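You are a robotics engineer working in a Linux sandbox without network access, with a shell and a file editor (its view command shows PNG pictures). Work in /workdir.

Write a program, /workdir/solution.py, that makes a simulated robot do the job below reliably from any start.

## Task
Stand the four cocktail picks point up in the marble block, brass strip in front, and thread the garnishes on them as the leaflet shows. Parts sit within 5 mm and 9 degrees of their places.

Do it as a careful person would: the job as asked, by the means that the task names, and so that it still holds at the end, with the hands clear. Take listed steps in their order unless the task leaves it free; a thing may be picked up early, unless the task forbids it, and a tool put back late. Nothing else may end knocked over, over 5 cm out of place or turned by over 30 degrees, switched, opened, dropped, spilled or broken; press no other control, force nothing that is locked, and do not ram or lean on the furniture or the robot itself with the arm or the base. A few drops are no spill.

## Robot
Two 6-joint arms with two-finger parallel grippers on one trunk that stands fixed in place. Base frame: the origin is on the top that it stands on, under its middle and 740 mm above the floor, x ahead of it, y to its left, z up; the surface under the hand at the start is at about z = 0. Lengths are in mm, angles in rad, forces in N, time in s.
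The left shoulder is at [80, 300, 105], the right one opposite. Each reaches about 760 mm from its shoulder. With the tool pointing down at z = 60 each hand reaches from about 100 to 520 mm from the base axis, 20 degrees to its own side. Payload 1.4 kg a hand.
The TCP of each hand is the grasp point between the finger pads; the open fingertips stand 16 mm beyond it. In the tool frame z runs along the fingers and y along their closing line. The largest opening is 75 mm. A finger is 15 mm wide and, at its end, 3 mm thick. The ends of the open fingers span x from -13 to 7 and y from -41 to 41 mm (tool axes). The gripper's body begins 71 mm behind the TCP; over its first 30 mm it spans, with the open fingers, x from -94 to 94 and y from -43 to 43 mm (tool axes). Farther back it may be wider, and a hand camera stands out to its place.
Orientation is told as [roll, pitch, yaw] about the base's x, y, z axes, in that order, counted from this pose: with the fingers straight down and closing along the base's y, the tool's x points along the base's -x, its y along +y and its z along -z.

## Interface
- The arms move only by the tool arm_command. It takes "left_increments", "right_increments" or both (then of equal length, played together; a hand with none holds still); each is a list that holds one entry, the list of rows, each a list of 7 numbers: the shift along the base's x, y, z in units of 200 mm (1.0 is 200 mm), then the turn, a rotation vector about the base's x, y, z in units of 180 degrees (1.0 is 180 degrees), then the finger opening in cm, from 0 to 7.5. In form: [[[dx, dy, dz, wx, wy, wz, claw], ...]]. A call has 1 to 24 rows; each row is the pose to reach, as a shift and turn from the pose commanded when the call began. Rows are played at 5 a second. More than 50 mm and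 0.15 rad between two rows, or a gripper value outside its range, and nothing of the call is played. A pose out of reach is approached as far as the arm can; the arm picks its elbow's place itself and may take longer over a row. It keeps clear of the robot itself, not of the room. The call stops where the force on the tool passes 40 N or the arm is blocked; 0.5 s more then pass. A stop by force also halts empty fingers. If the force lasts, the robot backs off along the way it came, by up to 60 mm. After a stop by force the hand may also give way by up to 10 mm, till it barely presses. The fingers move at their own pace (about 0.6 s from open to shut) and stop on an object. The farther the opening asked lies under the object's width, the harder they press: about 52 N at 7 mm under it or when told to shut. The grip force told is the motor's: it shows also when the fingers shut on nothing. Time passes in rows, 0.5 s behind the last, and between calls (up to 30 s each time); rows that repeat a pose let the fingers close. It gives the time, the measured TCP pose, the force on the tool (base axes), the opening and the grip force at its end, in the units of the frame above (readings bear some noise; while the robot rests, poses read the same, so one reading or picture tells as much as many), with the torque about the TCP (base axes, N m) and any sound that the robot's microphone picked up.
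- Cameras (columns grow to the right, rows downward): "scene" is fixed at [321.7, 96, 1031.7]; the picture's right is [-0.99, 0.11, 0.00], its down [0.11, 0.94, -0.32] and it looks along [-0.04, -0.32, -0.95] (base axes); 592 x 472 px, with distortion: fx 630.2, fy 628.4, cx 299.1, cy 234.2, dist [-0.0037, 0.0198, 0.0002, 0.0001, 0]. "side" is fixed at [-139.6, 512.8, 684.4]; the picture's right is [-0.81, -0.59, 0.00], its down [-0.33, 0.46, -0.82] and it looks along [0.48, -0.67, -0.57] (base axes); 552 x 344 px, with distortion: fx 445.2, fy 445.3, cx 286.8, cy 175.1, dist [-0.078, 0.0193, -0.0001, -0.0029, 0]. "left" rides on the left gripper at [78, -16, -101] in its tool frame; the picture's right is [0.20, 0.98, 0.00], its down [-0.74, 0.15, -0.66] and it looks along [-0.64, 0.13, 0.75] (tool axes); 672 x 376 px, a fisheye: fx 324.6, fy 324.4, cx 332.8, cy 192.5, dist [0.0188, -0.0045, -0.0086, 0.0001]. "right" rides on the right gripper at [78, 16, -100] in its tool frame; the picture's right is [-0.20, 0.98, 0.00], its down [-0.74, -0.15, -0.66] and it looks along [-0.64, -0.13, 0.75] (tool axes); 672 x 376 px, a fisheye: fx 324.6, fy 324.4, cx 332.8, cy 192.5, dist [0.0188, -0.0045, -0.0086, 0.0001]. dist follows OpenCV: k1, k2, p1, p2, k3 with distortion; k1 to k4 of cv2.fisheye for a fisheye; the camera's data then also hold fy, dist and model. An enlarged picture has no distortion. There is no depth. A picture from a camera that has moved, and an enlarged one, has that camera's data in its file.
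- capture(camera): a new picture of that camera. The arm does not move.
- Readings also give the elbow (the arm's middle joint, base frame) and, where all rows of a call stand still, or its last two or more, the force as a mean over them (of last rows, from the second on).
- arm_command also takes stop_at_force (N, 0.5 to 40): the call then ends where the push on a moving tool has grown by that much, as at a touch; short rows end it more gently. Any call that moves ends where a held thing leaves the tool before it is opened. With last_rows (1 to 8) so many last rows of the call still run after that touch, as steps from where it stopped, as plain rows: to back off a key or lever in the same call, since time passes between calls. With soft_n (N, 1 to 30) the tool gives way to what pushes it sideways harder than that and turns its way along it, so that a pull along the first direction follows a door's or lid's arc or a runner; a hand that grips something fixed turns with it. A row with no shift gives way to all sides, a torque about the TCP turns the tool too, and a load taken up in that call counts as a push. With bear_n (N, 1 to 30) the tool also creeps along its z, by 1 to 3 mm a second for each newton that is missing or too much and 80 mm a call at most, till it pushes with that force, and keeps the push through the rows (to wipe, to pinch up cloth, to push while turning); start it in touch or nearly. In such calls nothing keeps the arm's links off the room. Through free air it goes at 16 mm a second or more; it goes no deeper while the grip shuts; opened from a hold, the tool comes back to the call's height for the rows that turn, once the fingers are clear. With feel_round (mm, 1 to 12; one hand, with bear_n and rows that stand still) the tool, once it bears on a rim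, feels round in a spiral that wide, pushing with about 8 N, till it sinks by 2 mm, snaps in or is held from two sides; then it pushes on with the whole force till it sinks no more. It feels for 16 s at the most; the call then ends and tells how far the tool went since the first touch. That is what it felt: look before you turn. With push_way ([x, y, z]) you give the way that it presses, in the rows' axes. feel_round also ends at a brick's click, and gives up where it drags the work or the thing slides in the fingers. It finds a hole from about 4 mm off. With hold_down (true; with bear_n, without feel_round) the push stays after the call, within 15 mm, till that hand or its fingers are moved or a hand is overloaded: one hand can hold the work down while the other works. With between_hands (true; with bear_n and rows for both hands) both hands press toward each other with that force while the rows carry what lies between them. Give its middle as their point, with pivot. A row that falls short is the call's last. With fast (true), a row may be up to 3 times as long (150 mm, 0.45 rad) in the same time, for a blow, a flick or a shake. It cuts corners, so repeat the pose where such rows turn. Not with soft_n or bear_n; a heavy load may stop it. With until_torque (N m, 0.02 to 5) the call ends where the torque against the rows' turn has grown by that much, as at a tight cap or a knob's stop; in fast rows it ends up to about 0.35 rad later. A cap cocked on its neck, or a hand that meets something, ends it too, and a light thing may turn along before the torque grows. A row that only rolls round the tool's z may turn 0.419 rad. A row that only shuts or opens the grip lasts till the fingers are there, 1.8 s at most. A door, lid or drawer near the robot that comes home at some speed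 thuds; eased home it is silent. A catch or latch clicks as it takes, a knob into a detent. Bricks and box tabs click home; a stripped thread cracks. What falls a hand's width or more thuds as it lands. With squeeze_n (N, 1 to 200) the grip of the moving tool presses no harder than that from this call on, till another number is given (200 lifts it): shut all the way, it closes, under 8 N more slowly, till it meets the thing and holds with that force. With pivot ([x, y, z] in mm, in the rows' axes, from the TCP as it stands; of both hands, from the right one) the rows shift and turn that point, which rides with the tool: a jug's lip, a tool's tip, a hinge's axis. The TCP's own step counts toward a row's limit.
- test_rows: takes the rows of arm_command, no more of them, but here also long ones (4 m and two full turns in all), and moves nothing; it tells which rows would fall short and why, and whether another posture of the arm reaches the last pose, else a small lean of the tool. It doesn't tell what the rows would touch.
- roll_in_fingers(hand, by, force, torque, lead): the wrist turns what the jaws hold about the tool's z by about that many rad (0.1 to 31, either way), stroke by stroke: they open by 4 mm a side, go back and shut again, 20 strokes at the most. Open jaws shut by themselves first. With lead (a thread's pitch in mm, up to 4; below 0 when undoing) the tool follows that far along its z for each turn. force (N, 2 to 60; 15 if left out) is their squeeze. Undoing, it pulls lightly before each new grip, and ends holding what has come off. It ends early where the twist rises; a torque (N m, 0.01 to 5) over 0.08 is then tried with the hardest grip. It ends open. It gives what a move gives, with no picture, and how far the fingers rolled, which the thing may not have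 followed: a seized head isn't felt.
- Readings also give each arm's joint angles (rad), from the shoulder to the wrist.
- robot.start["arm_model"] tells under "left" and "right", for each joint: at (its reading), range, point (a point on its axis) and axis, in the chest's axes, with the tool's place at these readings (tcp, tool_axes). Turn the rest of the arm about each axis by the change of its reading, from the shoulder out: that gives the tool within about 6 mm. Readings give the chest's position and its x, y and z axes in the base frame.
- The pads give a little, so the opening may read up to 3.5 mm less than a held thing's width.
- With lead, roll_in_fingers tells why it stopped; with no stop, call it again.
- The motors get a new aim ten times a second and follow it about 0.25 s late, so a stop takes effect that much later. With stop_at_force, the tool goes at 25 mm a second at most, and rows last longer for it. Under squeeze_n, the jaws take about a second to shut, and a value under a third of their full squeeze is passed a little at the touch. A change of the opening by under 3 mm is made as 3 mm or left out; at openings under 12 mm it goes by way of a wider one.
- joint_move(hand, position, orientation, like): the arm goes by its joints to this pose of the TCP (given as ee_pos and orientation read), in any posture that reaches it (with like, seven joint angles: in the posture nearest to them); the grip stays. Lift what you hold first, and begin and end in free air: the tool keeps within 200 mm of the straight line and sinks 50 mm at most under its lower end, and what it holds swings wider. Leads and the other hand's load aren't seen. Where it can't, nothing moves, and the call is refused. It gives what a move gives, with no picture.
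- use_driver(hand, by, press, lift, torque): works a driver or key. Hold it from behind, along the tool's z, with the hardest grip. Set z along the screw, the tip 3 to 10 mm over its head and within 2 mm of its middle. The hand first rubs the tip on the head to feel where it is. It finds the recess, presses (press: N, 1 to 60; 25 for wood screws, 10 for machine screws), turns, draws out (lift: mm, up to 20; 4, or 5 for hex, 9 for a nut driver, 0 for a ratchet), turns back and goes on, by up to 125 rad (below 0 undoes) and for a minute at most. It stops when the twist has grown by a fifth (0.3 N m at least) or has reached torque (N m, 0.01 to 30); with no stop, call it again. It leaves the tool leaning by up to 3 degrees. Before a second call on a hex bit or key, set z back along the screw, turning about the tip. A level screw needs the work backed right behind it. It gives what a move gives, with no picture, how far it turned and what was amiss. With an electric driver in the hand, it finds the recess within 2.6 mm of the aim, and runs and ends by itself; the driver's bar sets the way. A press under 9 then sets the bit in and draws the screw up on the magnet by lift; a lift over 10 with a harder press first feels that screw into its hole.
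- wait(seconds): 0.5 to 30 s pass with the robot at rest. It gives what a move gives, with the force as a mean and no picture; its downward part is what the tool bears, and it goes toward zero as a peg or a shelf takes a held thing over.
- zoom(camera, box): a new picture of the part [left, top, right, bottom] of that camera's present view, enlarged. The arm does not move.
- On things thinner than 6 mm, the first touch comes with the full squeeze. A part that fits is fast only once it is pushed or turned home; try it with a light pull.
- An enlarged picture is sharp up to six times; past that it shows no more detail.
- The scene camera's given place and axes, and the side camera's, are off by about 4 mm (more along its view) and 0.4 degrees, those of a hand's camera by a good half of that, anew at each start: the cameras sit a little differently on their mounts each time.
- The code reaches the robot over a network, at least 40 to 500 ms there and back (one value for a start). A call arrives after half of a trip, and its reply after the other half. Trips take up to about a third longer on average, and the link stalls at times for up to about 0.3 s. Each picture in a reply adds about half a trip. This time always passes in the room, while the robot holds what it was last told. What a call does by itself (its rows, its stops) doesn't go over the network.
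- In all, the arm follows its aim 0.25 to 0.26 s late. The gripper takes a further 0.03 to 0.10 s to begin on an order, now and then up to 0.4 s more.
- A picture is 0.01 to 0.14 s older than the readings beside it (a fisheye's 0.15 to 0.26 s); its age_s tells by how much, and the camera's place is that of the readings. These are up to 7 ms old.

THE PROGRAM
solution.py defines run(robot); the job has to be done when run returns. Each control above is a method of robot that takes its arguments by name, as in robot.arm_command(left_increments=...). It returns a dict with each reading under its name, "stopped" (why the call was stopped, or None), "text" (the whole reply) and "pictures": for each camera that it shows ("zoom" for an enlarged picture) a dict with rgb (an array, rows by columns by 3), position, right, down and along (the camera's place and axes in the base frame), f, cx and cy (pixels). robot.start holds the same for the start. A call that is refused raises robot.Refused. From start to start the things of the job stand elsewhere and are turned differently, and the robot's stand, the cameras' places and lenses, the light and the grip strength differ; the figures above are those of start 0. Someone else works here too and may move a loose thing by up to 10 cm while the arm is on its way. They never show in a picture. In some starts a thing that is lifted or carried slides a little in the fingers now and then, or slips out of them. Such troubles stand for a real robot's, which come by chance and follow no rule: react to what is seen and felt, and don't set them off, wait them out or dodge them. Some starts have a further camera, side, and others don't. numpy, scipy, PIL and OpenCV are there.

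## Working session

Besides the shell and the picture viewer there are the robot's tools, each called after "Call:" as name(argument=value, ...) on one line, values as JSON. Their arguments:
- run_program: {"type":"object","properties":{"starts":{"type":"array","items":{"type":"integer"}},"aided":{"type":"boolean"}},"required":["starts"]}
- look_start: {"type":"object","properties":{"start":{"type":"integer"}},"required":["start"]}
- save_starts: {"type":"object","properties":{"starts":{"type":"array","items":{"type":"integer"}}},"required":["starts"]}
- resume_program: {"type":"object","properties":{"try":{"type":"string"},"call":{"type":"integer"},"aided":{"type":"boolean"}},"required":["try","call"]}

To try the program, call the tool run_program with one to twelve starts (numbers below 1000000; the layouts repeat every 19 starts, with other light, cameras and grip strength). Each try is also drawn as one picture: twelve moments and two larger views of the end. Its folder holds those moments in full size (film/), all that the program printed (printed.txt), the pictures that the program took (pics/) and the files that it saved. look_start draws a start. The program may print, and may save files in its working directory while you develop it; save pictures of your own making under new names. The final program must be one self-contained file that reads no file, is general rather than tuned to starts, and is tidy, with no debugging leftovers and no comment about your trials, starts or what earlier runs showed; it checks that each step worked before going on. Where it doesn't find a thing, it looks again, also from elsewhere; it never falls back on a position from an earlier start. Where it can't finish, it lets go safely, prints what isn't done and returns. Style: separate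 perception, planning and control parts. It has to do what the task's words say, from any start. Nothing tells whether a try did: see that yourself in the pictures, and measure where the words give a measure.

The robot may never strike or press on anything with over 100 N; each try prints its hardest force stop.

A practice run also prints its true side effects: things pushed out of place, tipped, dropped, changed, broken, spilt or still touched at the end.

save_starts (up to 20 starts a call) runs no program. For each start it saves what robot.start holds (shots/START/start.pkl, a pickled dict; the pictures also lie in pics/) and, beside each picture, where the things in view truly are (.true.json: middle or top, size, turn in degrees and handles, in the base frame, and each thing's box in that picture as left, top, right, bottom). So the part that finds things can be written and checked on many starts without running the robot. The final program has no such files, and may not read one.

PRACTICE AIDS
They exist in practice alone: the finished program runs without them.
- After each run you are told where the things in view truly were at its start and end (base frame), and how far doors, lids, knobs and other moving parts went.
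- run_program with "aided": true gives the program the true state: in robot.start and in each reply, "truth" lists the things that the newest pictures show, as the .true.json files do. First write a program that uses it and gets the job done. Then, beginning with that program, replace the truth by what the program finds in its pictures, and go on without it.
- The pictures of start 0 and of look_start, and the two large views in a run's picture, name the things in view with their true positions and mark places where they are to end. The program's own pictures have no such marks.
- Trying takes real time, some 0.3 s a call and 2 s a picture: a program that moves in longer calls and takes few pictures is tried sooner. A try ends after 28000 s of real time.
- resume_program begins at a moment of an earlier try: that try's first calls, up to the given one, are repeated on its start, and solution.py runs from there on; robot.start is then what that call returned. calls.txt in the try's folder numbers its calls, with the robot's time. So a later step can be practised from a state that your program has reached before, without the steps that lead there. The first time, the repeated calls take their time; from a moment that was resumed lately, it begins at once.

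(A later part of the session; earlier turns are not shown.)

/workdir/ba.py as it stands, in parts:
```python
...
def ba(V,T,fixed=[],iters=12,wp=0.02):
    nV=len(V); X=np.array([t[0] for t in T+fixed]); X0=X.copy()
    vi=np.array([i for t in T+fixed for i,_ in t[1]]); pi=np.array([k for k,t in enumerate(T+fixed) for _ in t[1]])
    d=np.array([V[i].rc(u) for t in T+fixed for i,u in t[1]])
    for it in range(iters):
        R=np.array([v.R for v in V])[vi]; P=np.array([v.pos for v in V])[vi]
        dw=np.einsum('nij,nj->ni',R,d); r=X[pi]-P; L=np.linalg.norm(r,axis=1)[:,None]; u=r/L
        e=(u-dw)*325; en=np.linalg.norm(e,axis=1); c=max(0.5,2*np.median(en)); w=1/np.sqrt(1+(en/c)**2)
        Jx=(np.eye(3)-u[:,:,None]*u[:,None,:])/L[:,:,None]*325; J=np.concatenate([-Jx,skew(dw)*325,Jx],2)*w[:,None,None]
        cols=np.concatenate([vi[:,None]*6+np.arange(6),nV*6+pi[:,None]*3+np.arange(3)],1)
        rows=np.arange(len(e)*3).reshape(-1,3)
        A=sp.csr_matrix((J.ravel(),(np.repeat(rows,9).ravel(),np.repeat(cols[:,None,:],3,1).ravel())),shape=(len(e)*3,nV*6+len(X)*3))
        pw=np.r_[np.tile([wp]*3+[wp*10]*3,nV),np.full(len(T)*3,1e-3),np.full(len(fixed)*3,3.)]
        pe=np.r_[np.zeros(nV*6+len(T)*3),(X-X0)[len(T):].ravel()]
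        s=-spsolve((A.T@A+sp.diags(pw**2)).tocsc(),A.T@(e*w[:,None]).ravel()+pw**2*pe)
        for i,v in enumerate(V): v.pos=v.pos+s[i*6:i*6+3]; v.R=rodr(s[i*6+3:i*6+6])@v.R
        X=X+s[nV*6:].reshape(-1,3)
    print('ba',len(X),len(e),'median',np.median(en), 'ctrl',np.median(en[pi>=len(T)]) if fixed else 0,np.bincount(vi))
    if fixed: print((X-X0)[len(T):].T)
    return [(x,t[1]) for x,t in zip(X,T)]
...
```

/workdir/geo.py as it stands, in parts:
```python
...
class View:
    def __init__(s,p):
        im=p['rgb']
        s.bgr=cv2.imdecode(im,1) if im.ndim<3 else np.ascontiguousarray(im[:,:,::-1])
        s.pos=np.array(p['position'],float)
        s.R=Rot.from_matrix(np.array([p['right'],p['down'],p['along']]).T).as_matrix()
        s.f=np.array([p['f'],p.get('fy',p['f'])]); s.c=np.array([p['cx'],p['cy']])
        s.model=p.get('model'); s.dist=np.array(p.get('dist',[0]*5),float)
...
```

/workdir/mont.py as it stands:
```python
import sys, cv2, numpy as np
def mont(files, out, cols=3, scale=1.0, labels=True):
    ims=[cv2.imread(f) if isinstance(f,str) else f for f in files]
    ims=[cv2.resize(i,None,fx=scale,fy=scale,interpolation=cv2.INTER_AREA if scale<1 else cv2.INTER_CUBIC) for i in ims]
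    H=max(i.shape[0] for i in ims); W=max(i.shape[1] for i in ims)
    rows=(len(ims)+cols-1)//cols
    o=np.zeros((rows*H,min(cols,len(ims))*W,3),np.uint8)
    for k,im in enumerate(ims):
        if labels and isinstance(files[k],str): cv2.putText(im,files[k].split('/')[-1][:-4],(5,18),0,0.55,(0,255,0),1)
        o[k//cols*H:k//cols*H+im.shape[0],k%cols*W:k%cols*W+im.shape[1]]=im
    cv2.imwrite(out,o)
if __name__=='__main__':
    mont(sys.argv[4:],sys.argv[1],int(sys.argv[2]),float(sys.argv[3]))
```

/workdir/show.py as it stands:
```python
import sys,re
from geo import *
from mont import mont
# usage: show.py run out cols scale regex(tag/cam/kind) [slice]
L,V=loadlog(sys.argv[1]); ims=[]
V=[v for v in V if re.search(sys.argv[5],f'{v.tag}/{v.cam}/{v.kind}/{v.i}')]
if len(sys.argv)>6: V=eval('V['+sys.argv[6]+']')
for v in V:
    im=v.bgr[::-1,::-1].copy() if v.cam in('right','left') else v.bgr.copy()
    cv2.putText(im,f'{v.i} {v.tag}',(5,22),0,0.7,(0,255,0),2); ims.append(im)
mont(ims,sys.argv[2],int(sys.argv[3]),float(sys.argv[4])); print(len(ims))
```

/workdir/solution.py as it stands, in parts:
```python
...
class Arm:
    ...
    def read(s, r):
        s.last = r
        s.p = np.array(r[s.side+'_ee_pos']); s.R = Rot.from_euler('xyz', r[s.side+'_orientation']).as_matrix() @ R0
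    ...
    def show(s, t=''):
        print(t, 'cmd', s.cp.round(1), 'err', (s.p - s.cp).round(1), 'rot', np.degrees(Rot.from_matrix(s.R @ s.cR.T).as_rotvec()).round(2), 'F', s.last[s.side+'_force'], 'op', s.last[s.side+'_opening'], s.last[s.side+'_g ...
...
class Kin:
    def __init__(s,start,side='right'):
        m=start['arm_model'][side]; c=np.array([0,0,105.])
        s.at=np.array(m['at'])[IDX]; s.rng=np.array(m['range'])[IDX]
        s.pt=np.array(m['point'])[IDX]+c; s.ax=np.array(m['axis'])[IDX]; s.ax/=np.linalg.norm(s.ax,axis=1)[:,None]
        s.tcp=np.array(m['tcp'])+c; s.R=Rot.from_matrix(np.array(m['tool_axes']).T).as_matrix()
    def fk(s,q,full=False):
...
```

View /workdir/v/a.png

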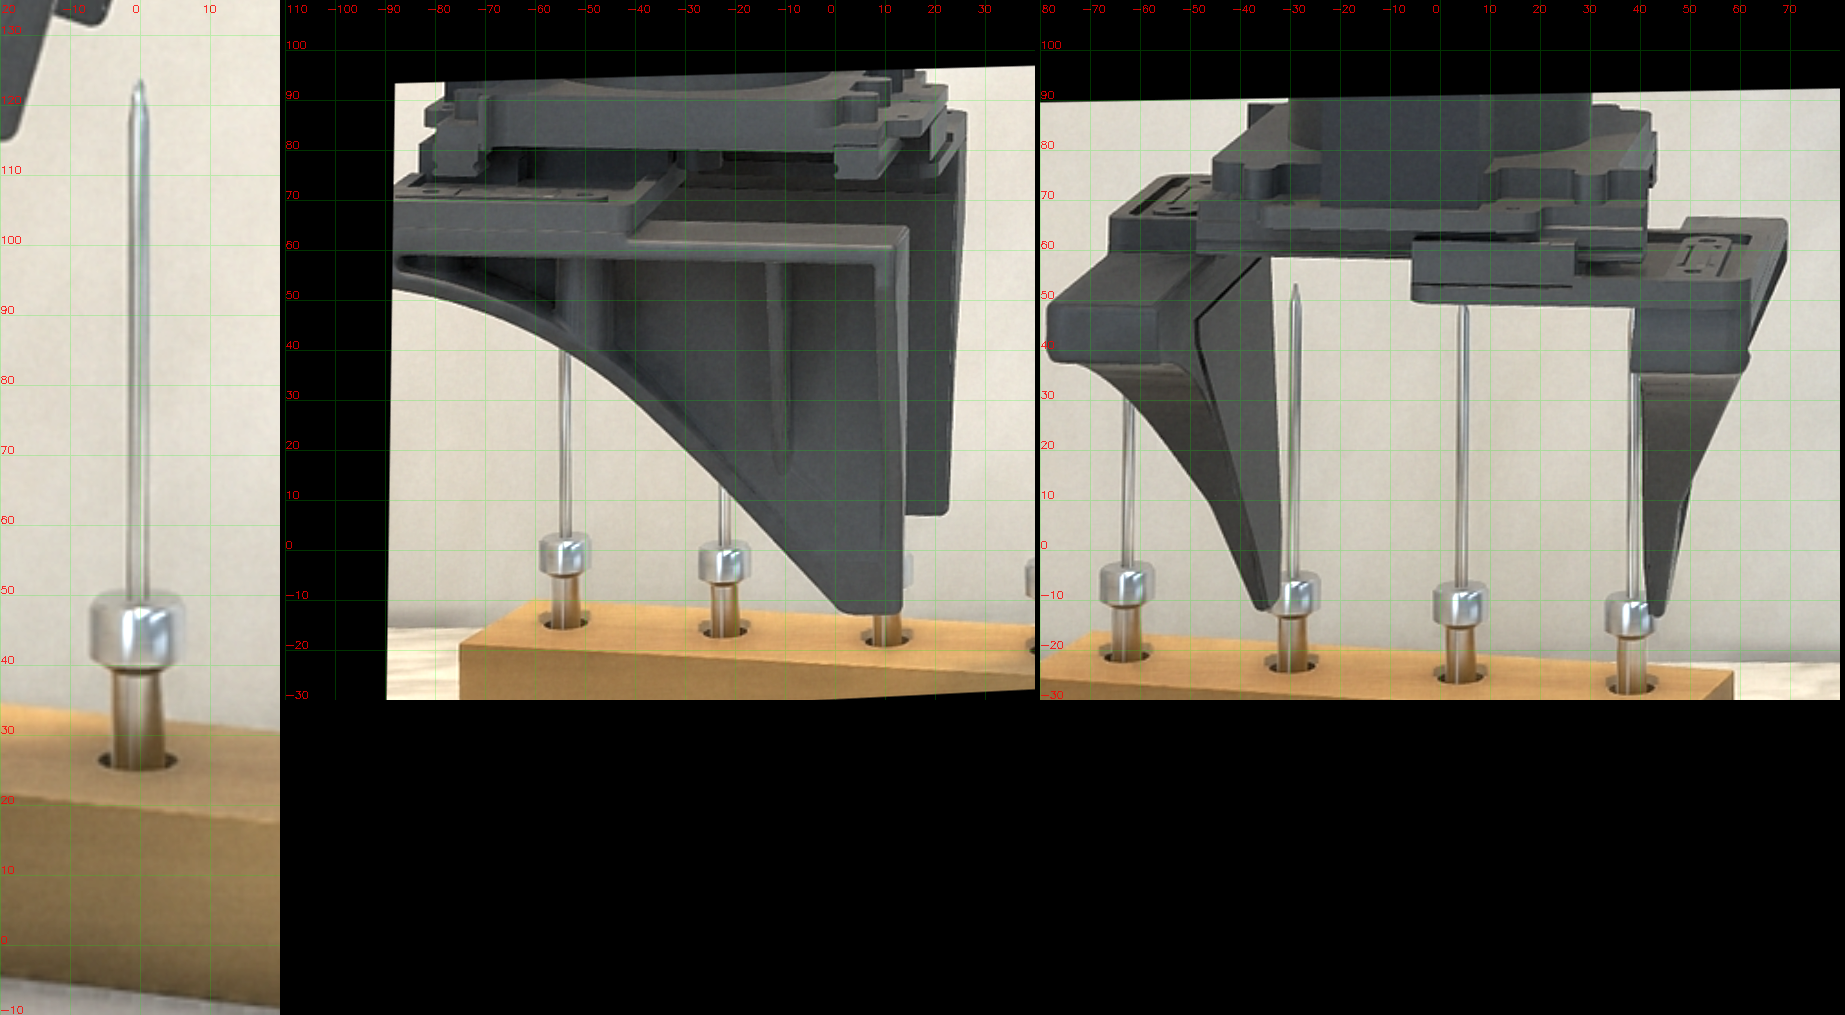

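```bash
mkdir -p /workdir/src && cd /workdir
cat > src/a_base.py <<'EOF'
"""Stands four cocktail picks in the marble block and threads the garnishes on them.

The right arm does all the work. It first learns its own kinematic errors from its hand
camera, then measures every part before gripping it, in the fingers, and after setting it.

Parts of this file: geometry, the things of the job, perception, planning, control, the job.
Lengths are in mm and angles in rad.
"""
from collections import namedtuple
from itertools import combinations, product

import cv2
import numpy as np
from scipy import sparse
from scipy.sparse.csgraph import connected_components
from scipy.sparse.linalg import spsolve
from scipy.spatial import ConvexHull
from scipy.spatial.transform import Rotation


class Setback(Exception):
    """A step did not work out; it may be tried again."""


# ======================================================================================
# Geometry
# ======================================================================================

UP = np.array([0.0, 0.0, 1.0])
FINGERS_DOWN = np.diag([-1.0, 1.0, -1.0])
DEG = np.pi / 180


def length(v):
    return np.linalg.norm(v, axis=-1)


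def unit(v):
    return v / (length(v)[..., None] + 1e-12)


def skew(v):
    """The matrices that take the cross product with v."""
    return np.cross(np.eye(3), np.asarray(v, float)[..., None, :])


def turn(vector):
    """Rotation matrices from rotation vectors."""
    vector = np.asarray(vector, float)
    angle, k = length(vector)[..., None, None], skew(unit(vector))
    return np.eye(3) + np.sin(angle) * k + (1 - np.cos(angle)) * k @ k


def turn_between(first, second):
    """The rotation vectors, in base axes, that take the first axes to the second."""
    matrix = second @ np.swapaxes(first, -1, -2)
    return Rotation.from_matrix(matrix.reshape(-1, 3, 3)).as_rotvec().reshape(matrix.shape[:-1])


def swing(first, second):
    """The smallest rotation that takes the first direction to the second."""
    axis = np.cross(first, second)
    return turn(unit(axis) * np.arctan2(length(axis), first @ second))


def wrap(angle, period=2 * np.pi):
    return (angle + period / 2) % period - period / 2


def tool_axes(heading, tilt):
    """Tool axes with a level closing line and the fingers tilted toward the heading."""
    heading, tilt = np.asarray(heading)[..., None], np.asarray(tilt)[..., None]
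    return turn(heading * UP) @ turn(tilt * [0, -1, 0]) @ FINGERS_DOWN


class Pose:
    """A place p with axes R (as columns), or an array of them."""

    def __init__(self, p, R=np.eye(3)):
        self.p, self.R = np.asarray(p, float), R

    def __matmul__(self, other):
        return Pose(self.p + (self.R @ other.p[..., None])[..., 0], self.R @ other.R)

    def inverse(self):
        return Pose(-self.p @ self.R, self.R.T)

    def outward(self, points):
        """Points given in this frame, told in the frame around it."""
        return np.asarray(points, float) @ self.R.T + self.p

    def inward(self, points):
        return (np.asarray(points, float) - self.p) @ self.R

    def shifted(self, shift):
        return Pose(self.p + shift, self.R)

    @property
    def axis(self):
        return self.R[..., 2]

    @property
    def yaw(self):
        """The turn about the vertical; for the tool, its heading."""
        return np.arctan2(-self.R[..., 0, 1], self.R[..., 1, 1])


class Solid:
    """The convex hull of some corners."""

    def __init__(self, corners):
        hull = ConvexHull(corners)
        self.corners = hull.points[hull.vertices]
        self.planes = np.unique(hull.equations.round(4), axis=0)

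    def distance(self, points):
        """A lower bound of the distance; below zero inside."""
        return (points @ self.planes[:, :3].T + self.planes[:, 3]).max(-1)

    def hides(self, points, eye, margin):
        """Whether the solid, grown by the margin, lies between the eye and each point."""
        outside = points @ self.planes[:, :3].T + self.planes[:, 3] - margin
        rate = (eye - points) @ self.planes[:, :3].T + 1e-9
        crossing = -outside / rate
        enters = np.where(rate < 0, crossing, 0).max(-1)
        leaves = np.where(rate > 0, crossing, 1).min(-1)
        return np.maximum(enters, 0) < np.minimum(leaves, 1)


def box(xs, ys, zs):
    return Solid(list(product(xs, ys, zs)))


def ring(radius, z, x=0.0, y=0.0, count=48):
    angle = np.arange(count) * 2 * np.pi / count
    return np.c_[x + radius * np.cos(angle), y + radius * np.sin(angle), np.full(count, z)]


def rectangle(half_x, y0, y1, z):
    return np.array([[-half_x, y0, z], [half_x, y0, z], [half_x, y1, z], [-half_x, y1, z]], float)


def turned(profile):
    """A convex solid of revolution from (radius, z) pairs."""
    return Solid(np.vstack([ring(radius, z) for radius, z in profile]))


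def along_loop(loop, spacing):
    """Evenly spaced points on a closed line, with its direction at each."""
    sides = np.roll(loop, -1, axis=0) - loop
    ends = np.cumsum(length(sides))
    count = max(8, int(ends[-1] / spacing))
    way = (np.arange(count) + 0.5) * ends[-1] / count
    side = np.searchsorted(ends, way)
    direction = unit(sides[side])
    return loop[side] + sides[side] - direction * (ends[side] - way)[:, None], direction


class Kinematics:
    """The right arm's nominal chain. All methods take arrays of postures or poses, too."""

    JOINTS = [0, 1, 3, 4, 5, 6]

    def __init__(self, start):
        model = start["arm_model"]["right"]
        chest = Pose(start["chest position"], np.array(start["chest axes"], float).T)
        self.home = np.array(model["at"])[self.JOINTS]
        self.low, self.high = np.array(model["range"])[self.JOINTS].T
        self.pivots = chest.outward(np.array(model["point"])[self.JOINTS])
        self.axes = unit(np.array(model["axis"])[self.JOINTS] @ chest.R.T)
        axes = Rotation.from_matrix(np.array(model["tool_axes"]).T).as_matrix()
        self.tool = chest @ Pose(model["tcp"], axes)

    def chain(self, q):
        """The tool's pose, and a point on each joint's axis and its direction."""
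        link = Pose(np.zeros(q.shape[:-1] + (3,)), np.broadcast_to(np.eye(3), q.shape[:-1] + (3, 3)))
        pivots, axes = [], []
        for joint, (pivot, axis) in enumerate(zip(self.pivots, self.axes)):
            pivots.append(link.R @ pivot + link.p)
            axes.append(link.R @ axis)
            R = turn((q[..., joint, None] - self.home[joint]) * axis)
            link = link @ Pose(pivot - R @ pivot, R)
        return link @ self.tool, np.stack(pivots, -2), np.stack(axes, -2)

    def pose(self, q):
        return self.chain(q)[0]

    def solve(self, pose, near=None):
        """The posture for a pose, whatever the joints' ranges; NaN where the arm is too short."""
        wrist = (pose @ Pose(self.tool.inward(self.pivots[5]))).p - self.pivots[0]
        q = np.zeros(wrist.shape[:-1] + (6,)) + (self.home if near is None else near)
        if near is None:
            q[..., 0] = np.arctan2(wrist[..., 1], wrist[..., 0]) * self.axes[0, 2]
        for _ in range(30):
            tool, pivots, axes = self.chain(q)
            miss = np.concatenate([pose.p - tool.p, 200 * turn_between(tool.R, pose.R)], -1)
            if length(miss).max() < 0.01:
                break
            slope = np.concatenate([np.cross(axes, tool.p[..., None, :] - pivots), 200 * axes], -1)
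            normal = slope @ np.swapaxes(slope, -1, -2) + 10 * np.eye(6)
            step = np.linalg.solve(normal, slope @ miss[..., None])[..., 0]
            q = q + step / np.maximum(1, np.abs(step).max(-1, keepdims=True) / 0.35)
        return np.where(length(miss)[..., None] < 0.5, q, np.nan)

    def slack(self, q):
        """How far the tightest joint is from the end of its range."""
        return np.nan_to_num(np.minimum(q - self.low, self.high - q).min(-1), nan=-1.0)


EOF
cat > src/b_things.py <<'EOF'
# ======================================================================================
# The things of the job
# ======================================================================================

class Shape:
    """Convex solids and lines drawn on them. The origin is under the middle, z is up."""

    def __init__(self, name, solids, marks=(), spacing=1.5, period=None, colour=None):
        self.name, self.solids, self.spacing, self.colour = name, solids, spacing, colour
        self.period = period  # the turn after which it looks the same; None if it is round
        self.marks = [along_loop(mark, spacing) for mark in marks]
        corners = np.vstack([solid.corners for solid in solids])
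        self.height, self.width = corners[:, 2].max(), 2 * corners[:, 1].max()
        self.radius = length(corners[:, :2]).max()
        self.bounds = np.array(list(product(*zip(corners.min(0), corners.max(0)))))

    def edges(self, eye):
        """The points and directions of the outlines and marks that show from the eye."""
        facing = swing(UP, unit(UP * self.height / 2 - eye))
        loops = list(self.marks)
        for solid in self.solids:
            seen = (solid.corners - eye) @ facing
            flat = (1000 * seen[:, :2] / seen[:, 2:]).astype(np.float32)
            outline = cv2.convexHull(flat, returnPoints=False)[:, 0]
            loops.append(along_loop(solid.corners[outline], self.spacing))
        points, directions = map(np.vstack, zip(*loops))
        hidden = np.any([solid.hides(points, eye, -0.25) for solid in self.solids], axis=0)
        return points[~hidden], directions[~hidden]


Thing = namedtuple("Thing", "shape pose")
Colour = namedtuple("Colour", "hues saturations")  # ranges, the hues in degrees


def ball(name, radius, height, end_radius, colour):
    """An ellipsoid with both ends cut flat, bored along its axis."""
    latitude = np.linspace(-1, 1, 17) * np.arccos(end_radius / radius)
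    z = height / 2 * (1 + np.sin(latitude) / np.sin(latitude[-1]))
    return Shape(name, [turned(zip(radius * np.cos(latitude), z))], [ring(BORE, height - 0.5)], colour=colour)


def wheel(name, radius, height, colour):
    solid = turned([(radius, 0), (radius, height)])
    return Shape(name, [solid], [ring(radius, height), ring(BORE, height)], 2.0, colour=colour)


def cube(name, side, height, colour):
    half = side / 2
    marks = [rectangle(half, -half, half, height), ring(BORE, height)]
    return Shape(name, [box((-half, half), (-half, half), (0, height))], marks, period=np.pi / 2, colour=colour)


BORE = 3.1
CHERRY = ball("cherry", 11.5, 19.3, 5.2, Colour((-35, 14), (0.25, 1)))
OLIVE = ball("olive", 10.0, 24.0, 5.2, Colour((48, 100), (0.3, 1)))
ONION = ball("pearl onion", 10.5, 17.2, 5.2, Colour((-180, 180), (0, 0.27)))
ORANGE = wheel("orange wheel", 25.0, 8.0, Colour((8, 48), (0.25, 1)))
LIME = wheel("lime wheel", 21.0, 8.0, Colour((58, 140), (0.2, 1)))
GINGER = cube("candied ginger", 18.0, 13.0, Colour((14, 39), (0.35, 1)))
PINEAPPLE = cube("pineapple cube", 20.0, 18.0, Colour((39, 65), (0.3, 1)))
GARNISHES = (ORANGE, LIME, CHERRY, OLIVE, PINEAPPLE, GINGER, ONION)

# The leaflet: the picks from left to right with the brass strip in front, each from the bottom up.
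RECIPE = ((CHERRY, ORANGE, CHERRY), (GINGER, LIME, CHERRY), (OLIVE, ONION, OLIVE), (PINEAPPLE, ORANGE, CHERRY))

COLLAR_TOP, PICK_LENGTH, SHAFT_RADIUS = 44.0, 118.0, 1.6
SHAFT = turned([(SHAFT_RADIUS, 40), (SHAFT_RADIUS, 112), (0.3, PICK_LENGTH)])
PICK = Shape("pick", [turned([(3.0, 0), (4.0, 1), (4.0, 38)]),
                      turned([(6, 35), (7, 36), (7, 43), (6, COLLAR_TOP)]), SHAFT])

BLOCK_TOP = 34.0
BLOCK_SEATS = np.array([[x, 8.0, 5.0] for x in (-93, -31, 31, 93)])  # where the picks' feet stand
BLOCK = Shape("marble block", [box((-127.5, 127.5), (-35, 35), (0, BLOCK_TOP))],
              [rectangle(110, -31, -23, BLOCK_TOP + 0.3), rectangle(110, 13, 21, -35.3)[:, [0, 2, 1]]]
              + [ring(4.6, BLOCK_TOP - 0.2, x, y) for x, y, _ in BLOCK_SEATS], 4.0, 2 * np.pi)

HOLDER_SEATS = np.array([[x, 0.0, 5.0] for x in (-67.5, -22.5, 22.5, 67.5)])
HOLDER = Shape("pick holder", [box((-90, 90), (-20, 20), (0, 26))], [rectangle(90, -20, 20, 26)], 4.0, np.pi,
               Colour((15, 50), (0.25, 1)))

TRAY_FLOOR = 4.0


def finger(side):
    """A finger with its carrier, in the tool's frame when shut."""
    sections = [(16, -6, 3), (-10, -30, 8), (-40, -62, 19), (-50, -94, 23), (-62, -94, 25)]  # z, reach, thickness
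    corners = [list(product((x, 7), (0, side * y), (z,))) for z, x, y in sections]
    solids = [Solid(lower + upper) for lower, upper in zip(corners, corners[1:])]
    return Shape("finger", solids + [box((-94, 7), (-side * 40, side * 26), (-71, -61))])


FINGERS = {side: finger(side) for side in (-1, 1)}
FINGER_CORNER = np.array([7.0, 0.0, 16.0])  # the lowest point of the tilted fingers
HAND_BODY = Shape("hand", [box((-94, 8), (-44, 44), (-90, -71)), box((-100, -12), (-32, 32), (-200, -90))])
HAND_CAMERA = Shape("camera", [Solid([(x, y, z) for y in (-1, 35) for x, z in
                                      ((66, -109), (89, -88), (106, -107), (83, -129))]),
                               Solid([(x, y + dy, z + dz) for x, y, z in ((-14, 4, -126), (80, 16, -110))
                                      for dy, dz in product((-6, 6), repeat=2)])])


def hand_things(tool, opening):
    """The fingers and the gripper's body as things."""
    fingers = [Thing(shape, tool @ Pose([0, side * opening / 2, 0])) for side, shape in FINGERS.items()]
    return fingers + [Thing(HAND_BODY, tool)]


EOF
cat > src/c_camera.py <<'EOF'
# ======================================================================================
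# Perception: cameras and the arm's calibration
# ======================================================================================

def camera_pose(picture):
    axes = np.array([picture["right"], picture["down"], picture["along"]]).T
    return Pose(picture["position"], Rotation.from_matrix(axes).as_matrix())


class View:
    """A picture with its lens and the camera's pose."""

    OPPONENT_COLOURS = np.array([[0.33, 0.34, 0.33], [1, -1, 0], [0.4, 0.4, -0.8]], np.float32)

    def __init__(self, picture, pose=None):
        self.rgb = picture["rgb"]
        self.pose = pose or camera_pose(picture)
        self.size = np.array(self.rgb.shape[1::-1])
        self.focal = np.array([picture["f"], picture.get("fy", picture["f"])])
        self.centre = np.array([picture["cx"], picture["cy"]])
        self.model, self.dist = picture.get("model"), picture.get("dist")
        self.tones = cv2.GaussianBlur(self.rgb.astype(np.float32) @ self.OPPONENT_COLOURS.T, (0, 0), 0.8)
        self.tool = None  # for the hand camera: where the tool was,
        self.screens = []  # and the things that may stand in the way of the view

    def _distort(self, x):
        r2 = np.minimum((x * x).sum(-1, keepdims=True), 100) + 1e-12
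        if self.model == "fisheye":
            angle = np.arctan(np.sqrt(r2))
            return x * angle / np.sqrt(r2) * np.polyval([*self.dist[::-1], 1], angle ** 2)
        if self.dist is None:
            return x
        k1, k2, p1, p2, k3 = self.dist
        r2, p = np.minimum(r2, 2), np.array([p2, p1])
        return x * (np.polyval([k3, k2, k1, 1], r2) + 2 * (x @ p)[..., None]) + r2 * p

    def lens(self, local):
        """The pixels of points given in the camera's frame."""
        return self._distort(local[..., :2] / np.maximum(local[..., 2:], 1e-3)) * self.focal + self.centre

    def project(self, points):
        return self.lens(self.pose.inward(points))

    def rays(self, pixels):
        """Unit directions in the camera's frame."""
        wanted = (pixels - self.centre) / self.focal
        x = wanted.copy()
        for _ in range(40):
            x *= (length(wanted) / (length(self._distort(x)) + 1e-12))[..., None]
        return unit(np.concatenate([x, np.ones_like(x[..., :1])], -1))

    def contains(self, pixels, border=3):
        return ((pixels > border) & (pixels < self.size - 1 - border)).all(-1)

    def scale(self, point):
        """Pixels per mm at a point."""
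        across = unit(np.cross(point - self.pose.p, self.pose.R[:, 1]))
        return length(self.project(point + across) - self.project(point))


def sample(image, pixels):
    """The image's values at a two-dimensional array of pixels."""
    return cv2.remap(image, pixels.astype(np.float32), None, cv2.INTER_LINEAR, borderMode=cv2.BORDER_REPLICATE)


class Calibration:
    """How the true joints and the hand camera's mount differ from what is read.

    Each joint has an offset, a gain error, a sag under the hand's weight and some play.
    They are found by a bundle adjustment over features that several hand pictures show.
    """

    PLAY = 0.0027  # the motor's way across half of a joint's play
    SPREAD = np.r_[[0.002, 0.03, 0.03, 0.04, 0.04, 0.08], [0.005] * 6, [0.02] * 6,
                   [0.003, 0.0003, 0.0003, 0.0003, 0.0015, 0.001], [2.5] * 3, [0.005] * 3]
    JITTER = np.array([0.0012, 0.0004, 0.0005, 0.0006, 0.0008, 0.0006])  # left over at any one posture
    PIXEL_NOISE = 0.001  # rad

    def __init__(self, kinematics, mount):
        self.kinematics, self.nominal_mount = kinematics, mount
        self.errors = np.zeros(len(self.SPREAD))
        self.shots, self.matches = [], []

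    def _causes(self, q, play):
        """What each of a joint's four errors is multiplied by."""
        tool, pivots, axes = self.kinematics.chain(q)
        weight = (tool @ Pose([-44, 0, -130])).p[..., None, :]
        lever = (axes * np.cross(UP, weight - pivots)).sum(-1) / 400
        return np.stack([np.ones_like(q), q - self.kinematics.home, lever, play + 0 * q], -2)

    def _deviation(self, q, play):
        return (self._causes(q, play) * self.errors[:24].reshape(4, 6)).sum(-2)

    def joints(self, motors, play=0.0):
        return motors + self._deviation(motors, play)

    def motors(self, joints):
        return joints - self._deviation(joints - self._deviation(joints, 0.0), 0.0)

    @property
    def mount(self):
        """The camera's pose in the tool's frame."""
        return Pose(self.nominal_mount.p + self.errors[24:27], turn(self.errors[27:]) @ self.nominal_mount.R)

    def add(self, view, motors, play):
        """Takes in a hand picture and matches its features with those of the earlier ones."""
        sift = cv2.SIFT_create(1500, contrastThreshold=0.015, enable_precise_upscale=True)
        spots, looks = sift.detectAndCompute(cv2.cvtColor(view.rgb, cv2.COLOR_RGB2GRAY), None)
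        if len(spots) < 20:
            return
        rays = view.rays(np.array([spot.pt for spot in spots]))
        looks = np.sqrt(looks / looks.sum(1, keepdims=True))
        first = sum(len(shot["rays"]) for shot in self.shots)
        for shot in self.shots:
            unlike = 1 - looks @ shot["looks"].T
            best, second = np.partition(unlike, 1, axis=1)[:, :2].T
            partner = unlike.argmin(1)
            mutual = unlike.argmin(0)[partner] == np.arange(len(rays))
            on_hand = length(rays - shot["rays"][partner]) < 0.01
            good = np.flatnonzero((best < 0.55 * second) & mutual & ~on_hand)
            self.matches.append(np.c_[first + good, shot["first"] + partner[good]])
        self.shots.append(dict(rays=rays, looks=looks, first=first, motors=motors, play=play))

    def adjust(self):
        """Fits the errors to all pictures so far; returns how many sightings agree with the fit."""
        motors, play = (np.array([shot[key] for shot in self.shots]) for key in ("motors", "play"))
        jitter = np.zeros_like(motors)
        for gate in (0.1, 0.02, 0.006):
            cameras = self.kinematics.pose(self.joints(motors, play) + jitter) @ self.mount
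            shot, ray, point, places = self._tracks(cameras, gate)
            if len(places) < 20:
                return 0
            for _ in range(5):
                misses = self._improve(motors, play, jitter, shot, ray, point, places)
        return int((misses < 2 * self.PIXEL_NOISE).sum())

    def _tracks(self, cameras, gate):
        """Joins the matches into points; gives each sighting's shot, ray and point, and the points."""
        ray = np.vstack([shot["rays"] for shot in self.shots])
        shot = np.repeat(np.arange(len(self.shots)), [len(shot["rays"]) for shot in self.shots])
        eye, way = cameras.p[shot], np.einsum("nij,nj->ni", cameras.R[shot], ray)
        a, b = np.vstack(self.matches).T
        meet = np.abs((unit(np.cross(eye[a] - eye[b], way[b])) * way[a]).sum(1)) < gate
        links = sparse.coo_matrix((np.ones(meet.sum()), (a[meet], b[meet])), (len(ray),) * 2)
        count, point = connected_components(links, directed=False)
        across = np.eye(3) - way[:, :, None] * way[:, None, :]
        normal, pull, worst = np.zeros((count, 3, 3)), np.zeros((count, 3, 1)), np.zeros(count)
        np.add.at(normal, point, across)
        np.add.at(pull, point, across @ eye[:, :, None])
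        places = np.linalg.solve(normal + 1e-9 * np.eye(3), pull)[..., 0]
        np.maximum.at(worst, point, length(unit(places[point] - eye) - way))
        good = (np.bincount(point) > 2) & (np.linalg.eigvalsh(normal)[:, 0] > 0.01) & (worst < 1.5 * gate)
        used = good[point]
        return shot[used], ray[used], (np.cumsum(good) - 1)[point[used]], places[good]

    def _improve(self, motors, play, jitter, shot, ray, point, places):
        """One Gauss-Newton step on the errors, the jitter and the places, all changed in place."""
        tools, pivots, axes = self.kinematics.chain(self.joints(motors, play) + jitter)
        cameras = tools @ self.mount
        way, sight = np.einsum("nij,nj->ni", cameras.R[shot], ray), places[point] - cameras.p[shot]
        miss = unit(sight) - way
        usual = max(1.5 * self.PIXEL_NOISE, 2 * np.median(length(miss)))
        weight = 1.5 / np.hypot(usual, length(miss))

        by_place = (np.eye(3) - unit(sight)[:, :, None] * unit(sight)[:, None, :]) / length(sight)[:, None, None]
        sweep = np.cross(axes, cameras.p[:, None] - pivots)
        by_joint = skew(way) @ axes[shot].swapaxes(1, 2) - by_place @ sweep[shot].swapaxes(1, 2)
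        by_error = (by_joint[:, :, None] * self._causes(motors, play)[shot, None]).reshape(-1, 3, 24)
        slopes = np.concatenate([by_error, -by_place @ tools.R[shot], skew(way) @ tools.R[shot],
                                 by_joint, by_place], 2) * weight[:, None, None]
        shared, own = len(self.errors), len(self.errors) + jitter.size
        columns = np.c_[np.tile(np.arange(shared), (len(shot), 1)), shared + 6 * shot[:, None] + np.arange(6),
                        own + 3 * point[:, None] + np.arange(3)].repeat(3, axis=0)
        slope = sparse.csr_matrix((slopes.ravel(), columns.ravel(), np.arange(len(columns) + 1) * columns.shape[1]))
        prior = np.r_[self.SPREAD, np.tile(self.JITTER, len(motors)), np.full(places.size, 1e3)] ** -2
        pull = slope.T @ (miss * weight[:, None]).ravel()
        pull[:own] += prior[:own] * np.r_[self.errors, jitter.ravel()]
        step = spsolve((slope.T @ slope + sparse.diags(prior)).tocsc(), -pull)
        self.errors += step[:shared]
        jitter += step[shared:own].reshape(-1, 6)
        places += step[own:].reshape(-1, 3)
        return length(miss)


EOF
cat > build.py <<'EOF'
import glob, sys
src=''.join(open(f).read() for f in sorted(glob.glob('/workdir/src/*.py')))
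open('/workdir/lib.py','w').write(src)
if len(sys.argv)>1:
    out=src.rstrip('\n')+'\n'
    if sys.argv[1]!='final':
        for f in sys.argv[1:]: out+='\n\n'+open(f'/workdir/dev/{f}.py').read()
    open('/workdir/solution.py','w').write(out)
EOF
python3 build.py; cat > t6.py <<'EOF'
from lib import *
import pickle,time,sys
np.set_printoptions(precision=2,suppress=True,linewidth=200)
def dec(p): return dict(p,rgb=cv2.imdecode(p['rgb'],1)[:,:,::-1].copy())
def rp(r): return Pose(r['right_ee_pos'],Rotation.from_euler('xyz',r['right_orientation']).as_matrix()@FINGERS_DOWN)
for run in ('007_start0','007_start6','007_start14'):
  L=pickle.load(open(f'runs/{run}/log.pkl','rb')); st=L[0][2]; K=Kinematics(st); mount=rp(st).inverse()@camera_pose(st['pictures']['right'])
  D=pickle.load(open(f'runs/{run}/ba.pkl','rb'))
  S=[]; play=np.zeros(6); qp=None; fe=[]
  for l in L:
    r=l[2]
    if 'right_ee_pos' in r:
        q0=np.array(r['right_joint angles'])[K.JOINTS]; q=K.solve(rp(r),q0); fe.append(K.pose(q0).p-rp(r).p)
        if qp is not None: play=np.clip(play+(q-qp)/Calibration.PLAY,-1,1)
        qp=q
    if 'right' in r['pictures']:
        p=dec(r['pictures']['right']); S.append((View(p),K.solve(camera_pose(p)@mount.inverse(),q),play))
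  print(run,'fk',np.std(fe,0),np.mean(fe,0))
  for sel in (range(21,33),range(33,45),range(45,57),range(21,57)):
    C=Calibration(K,mount); t=time.time()
    for i in sel: C.add(*S[i])
    t1=time.time(); n=C.adjust()
    E=np.array([(K.pose(C.joints(s[1],s[2]))@C.mount).p for s in S]); T=np.array([d[5] for d in D]); b=K.pivots[0]
    a=np.mean(np.arctan2(*(T-b).T[1::-1])-np.arctan2(*(E-b).T[1::-1])); e=(E-b)@turn(a*UP).T+b-T
    rr=np.array([turn_between(turn(a*UP)@(K.pose(C.joints(s[1],s[2]))@C.mount).R,d[6]) for s,d in zip(S,D)])/DEG
    print(n,round(t1-t,1),round(time.time()-t1,1),'mount',C.errors[24:27],C.errors[27:]/DEG,'err',e.mean(0),e.std(0),'rot',rr.mean(0))
EOF
python3 t6.py
```

```text
007_start0 fk [0.23 0.28 0.32] [0.11 0.11 0.14]
2217 1.7 1.3 mount [ 2.41 -0.42 -2.25] [0.   0.16 0.04] err [-3.13 -3.    1.74] [1.92 2.58 0.76] rot [ 0.18 -0.38  1.81]
1864 1.5 1.0 mount [ 1.34 -0.56 -2.63] [-0.02  0.01  0.04] err [-2.98 -2.87  1.11] [1.83 2.48 0.78] rot [ 0.27 -0.5   1.71]
1689 1.5 1.0 mount [ 1.92 -0.62 -1.82] [0.05 0.13 0.05] err [-3.11 -3.01  1.32] [1.83 2.57 0.61] rot [ 0.12 -0.43  1.75]
9385 8.4 17.5 mount [ 1.75 -0.64 -2.01] [0.01 0.04 0.05] err [-3.34 -3.16  1.63] [1.82 2.54 0.61] rot [ 0.18 -0.4   1.77]
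007_start6 fk [0.24 0.23 0.32] [ 0.11 -0.03 -0.02]
1748 1.5 1.0 mount [-1.07  0.08  0.06] [0.18 0.01 0.  ] err [2.99 4.87 2.29] [0.65 0.5  0.8 ] rot [ 0.22 -0.15 -0.36]
1563 1.5 0.9 mount [-1.24  0.33  1.92] [ 0.25 -0.08 -0.01] err [2.59 4.2  1.86] [0.49 0.58 0.39] rot [ 0.2   0.17 -0.33]
1367 1.4 0.9 mount [-0.79 -0.9   2.74] [0.08 0.05 0.03] err [ 3.29  5.37 -4.07] [0.89 0.98 0.8 ] rot [ 0.39 -0.19 -0.85]
8005 8.5 15.6 mount [-1.13 -0.06  2.07] [ 0.26 -0.07  0.01] err [2.59 4.22 0.43] [0.57 0.55 0.49] rot [ 0.28 -0.09 -0.36]
007_start14 fk [0.23 0.27 0.36] [-0.11  0.1  -0.1 ]
2039 1.4 1.2 mount [ 0.34 -1.22 -3.85] [ 0.04 -0.28  0.02] err [ 0.13  0.21 -1.25] [0.35 0.49 0.59] rot [-0.02 -0.37 -0.12]
1980 1.4 1.1 mount [ 0.34 -1.2  -4.09] [-0.01 -0.33  0.02] err [-0.97 -0.58 -0.32] [0.39 0.45 0.58] rot [-0.06 -0.4  -0.14]
2005 1.5 1.1 mount [ 0.83 -1.06 -3.17] [ 0.02 -0.31  0.02] err [-0.32 -0.11 -0.75] [0.34 0.5  0.74] rot [ 0.05 -0.53 -0.15]
9832 8.6 17.8 mount [ 0.62 -1.31 -3.63] [-0.   -0.39  0.03] err [-0.62 -0.32 -0.78] [0.38 0.49 0.58] rot [-0.03 -0.42 -0.19]
```

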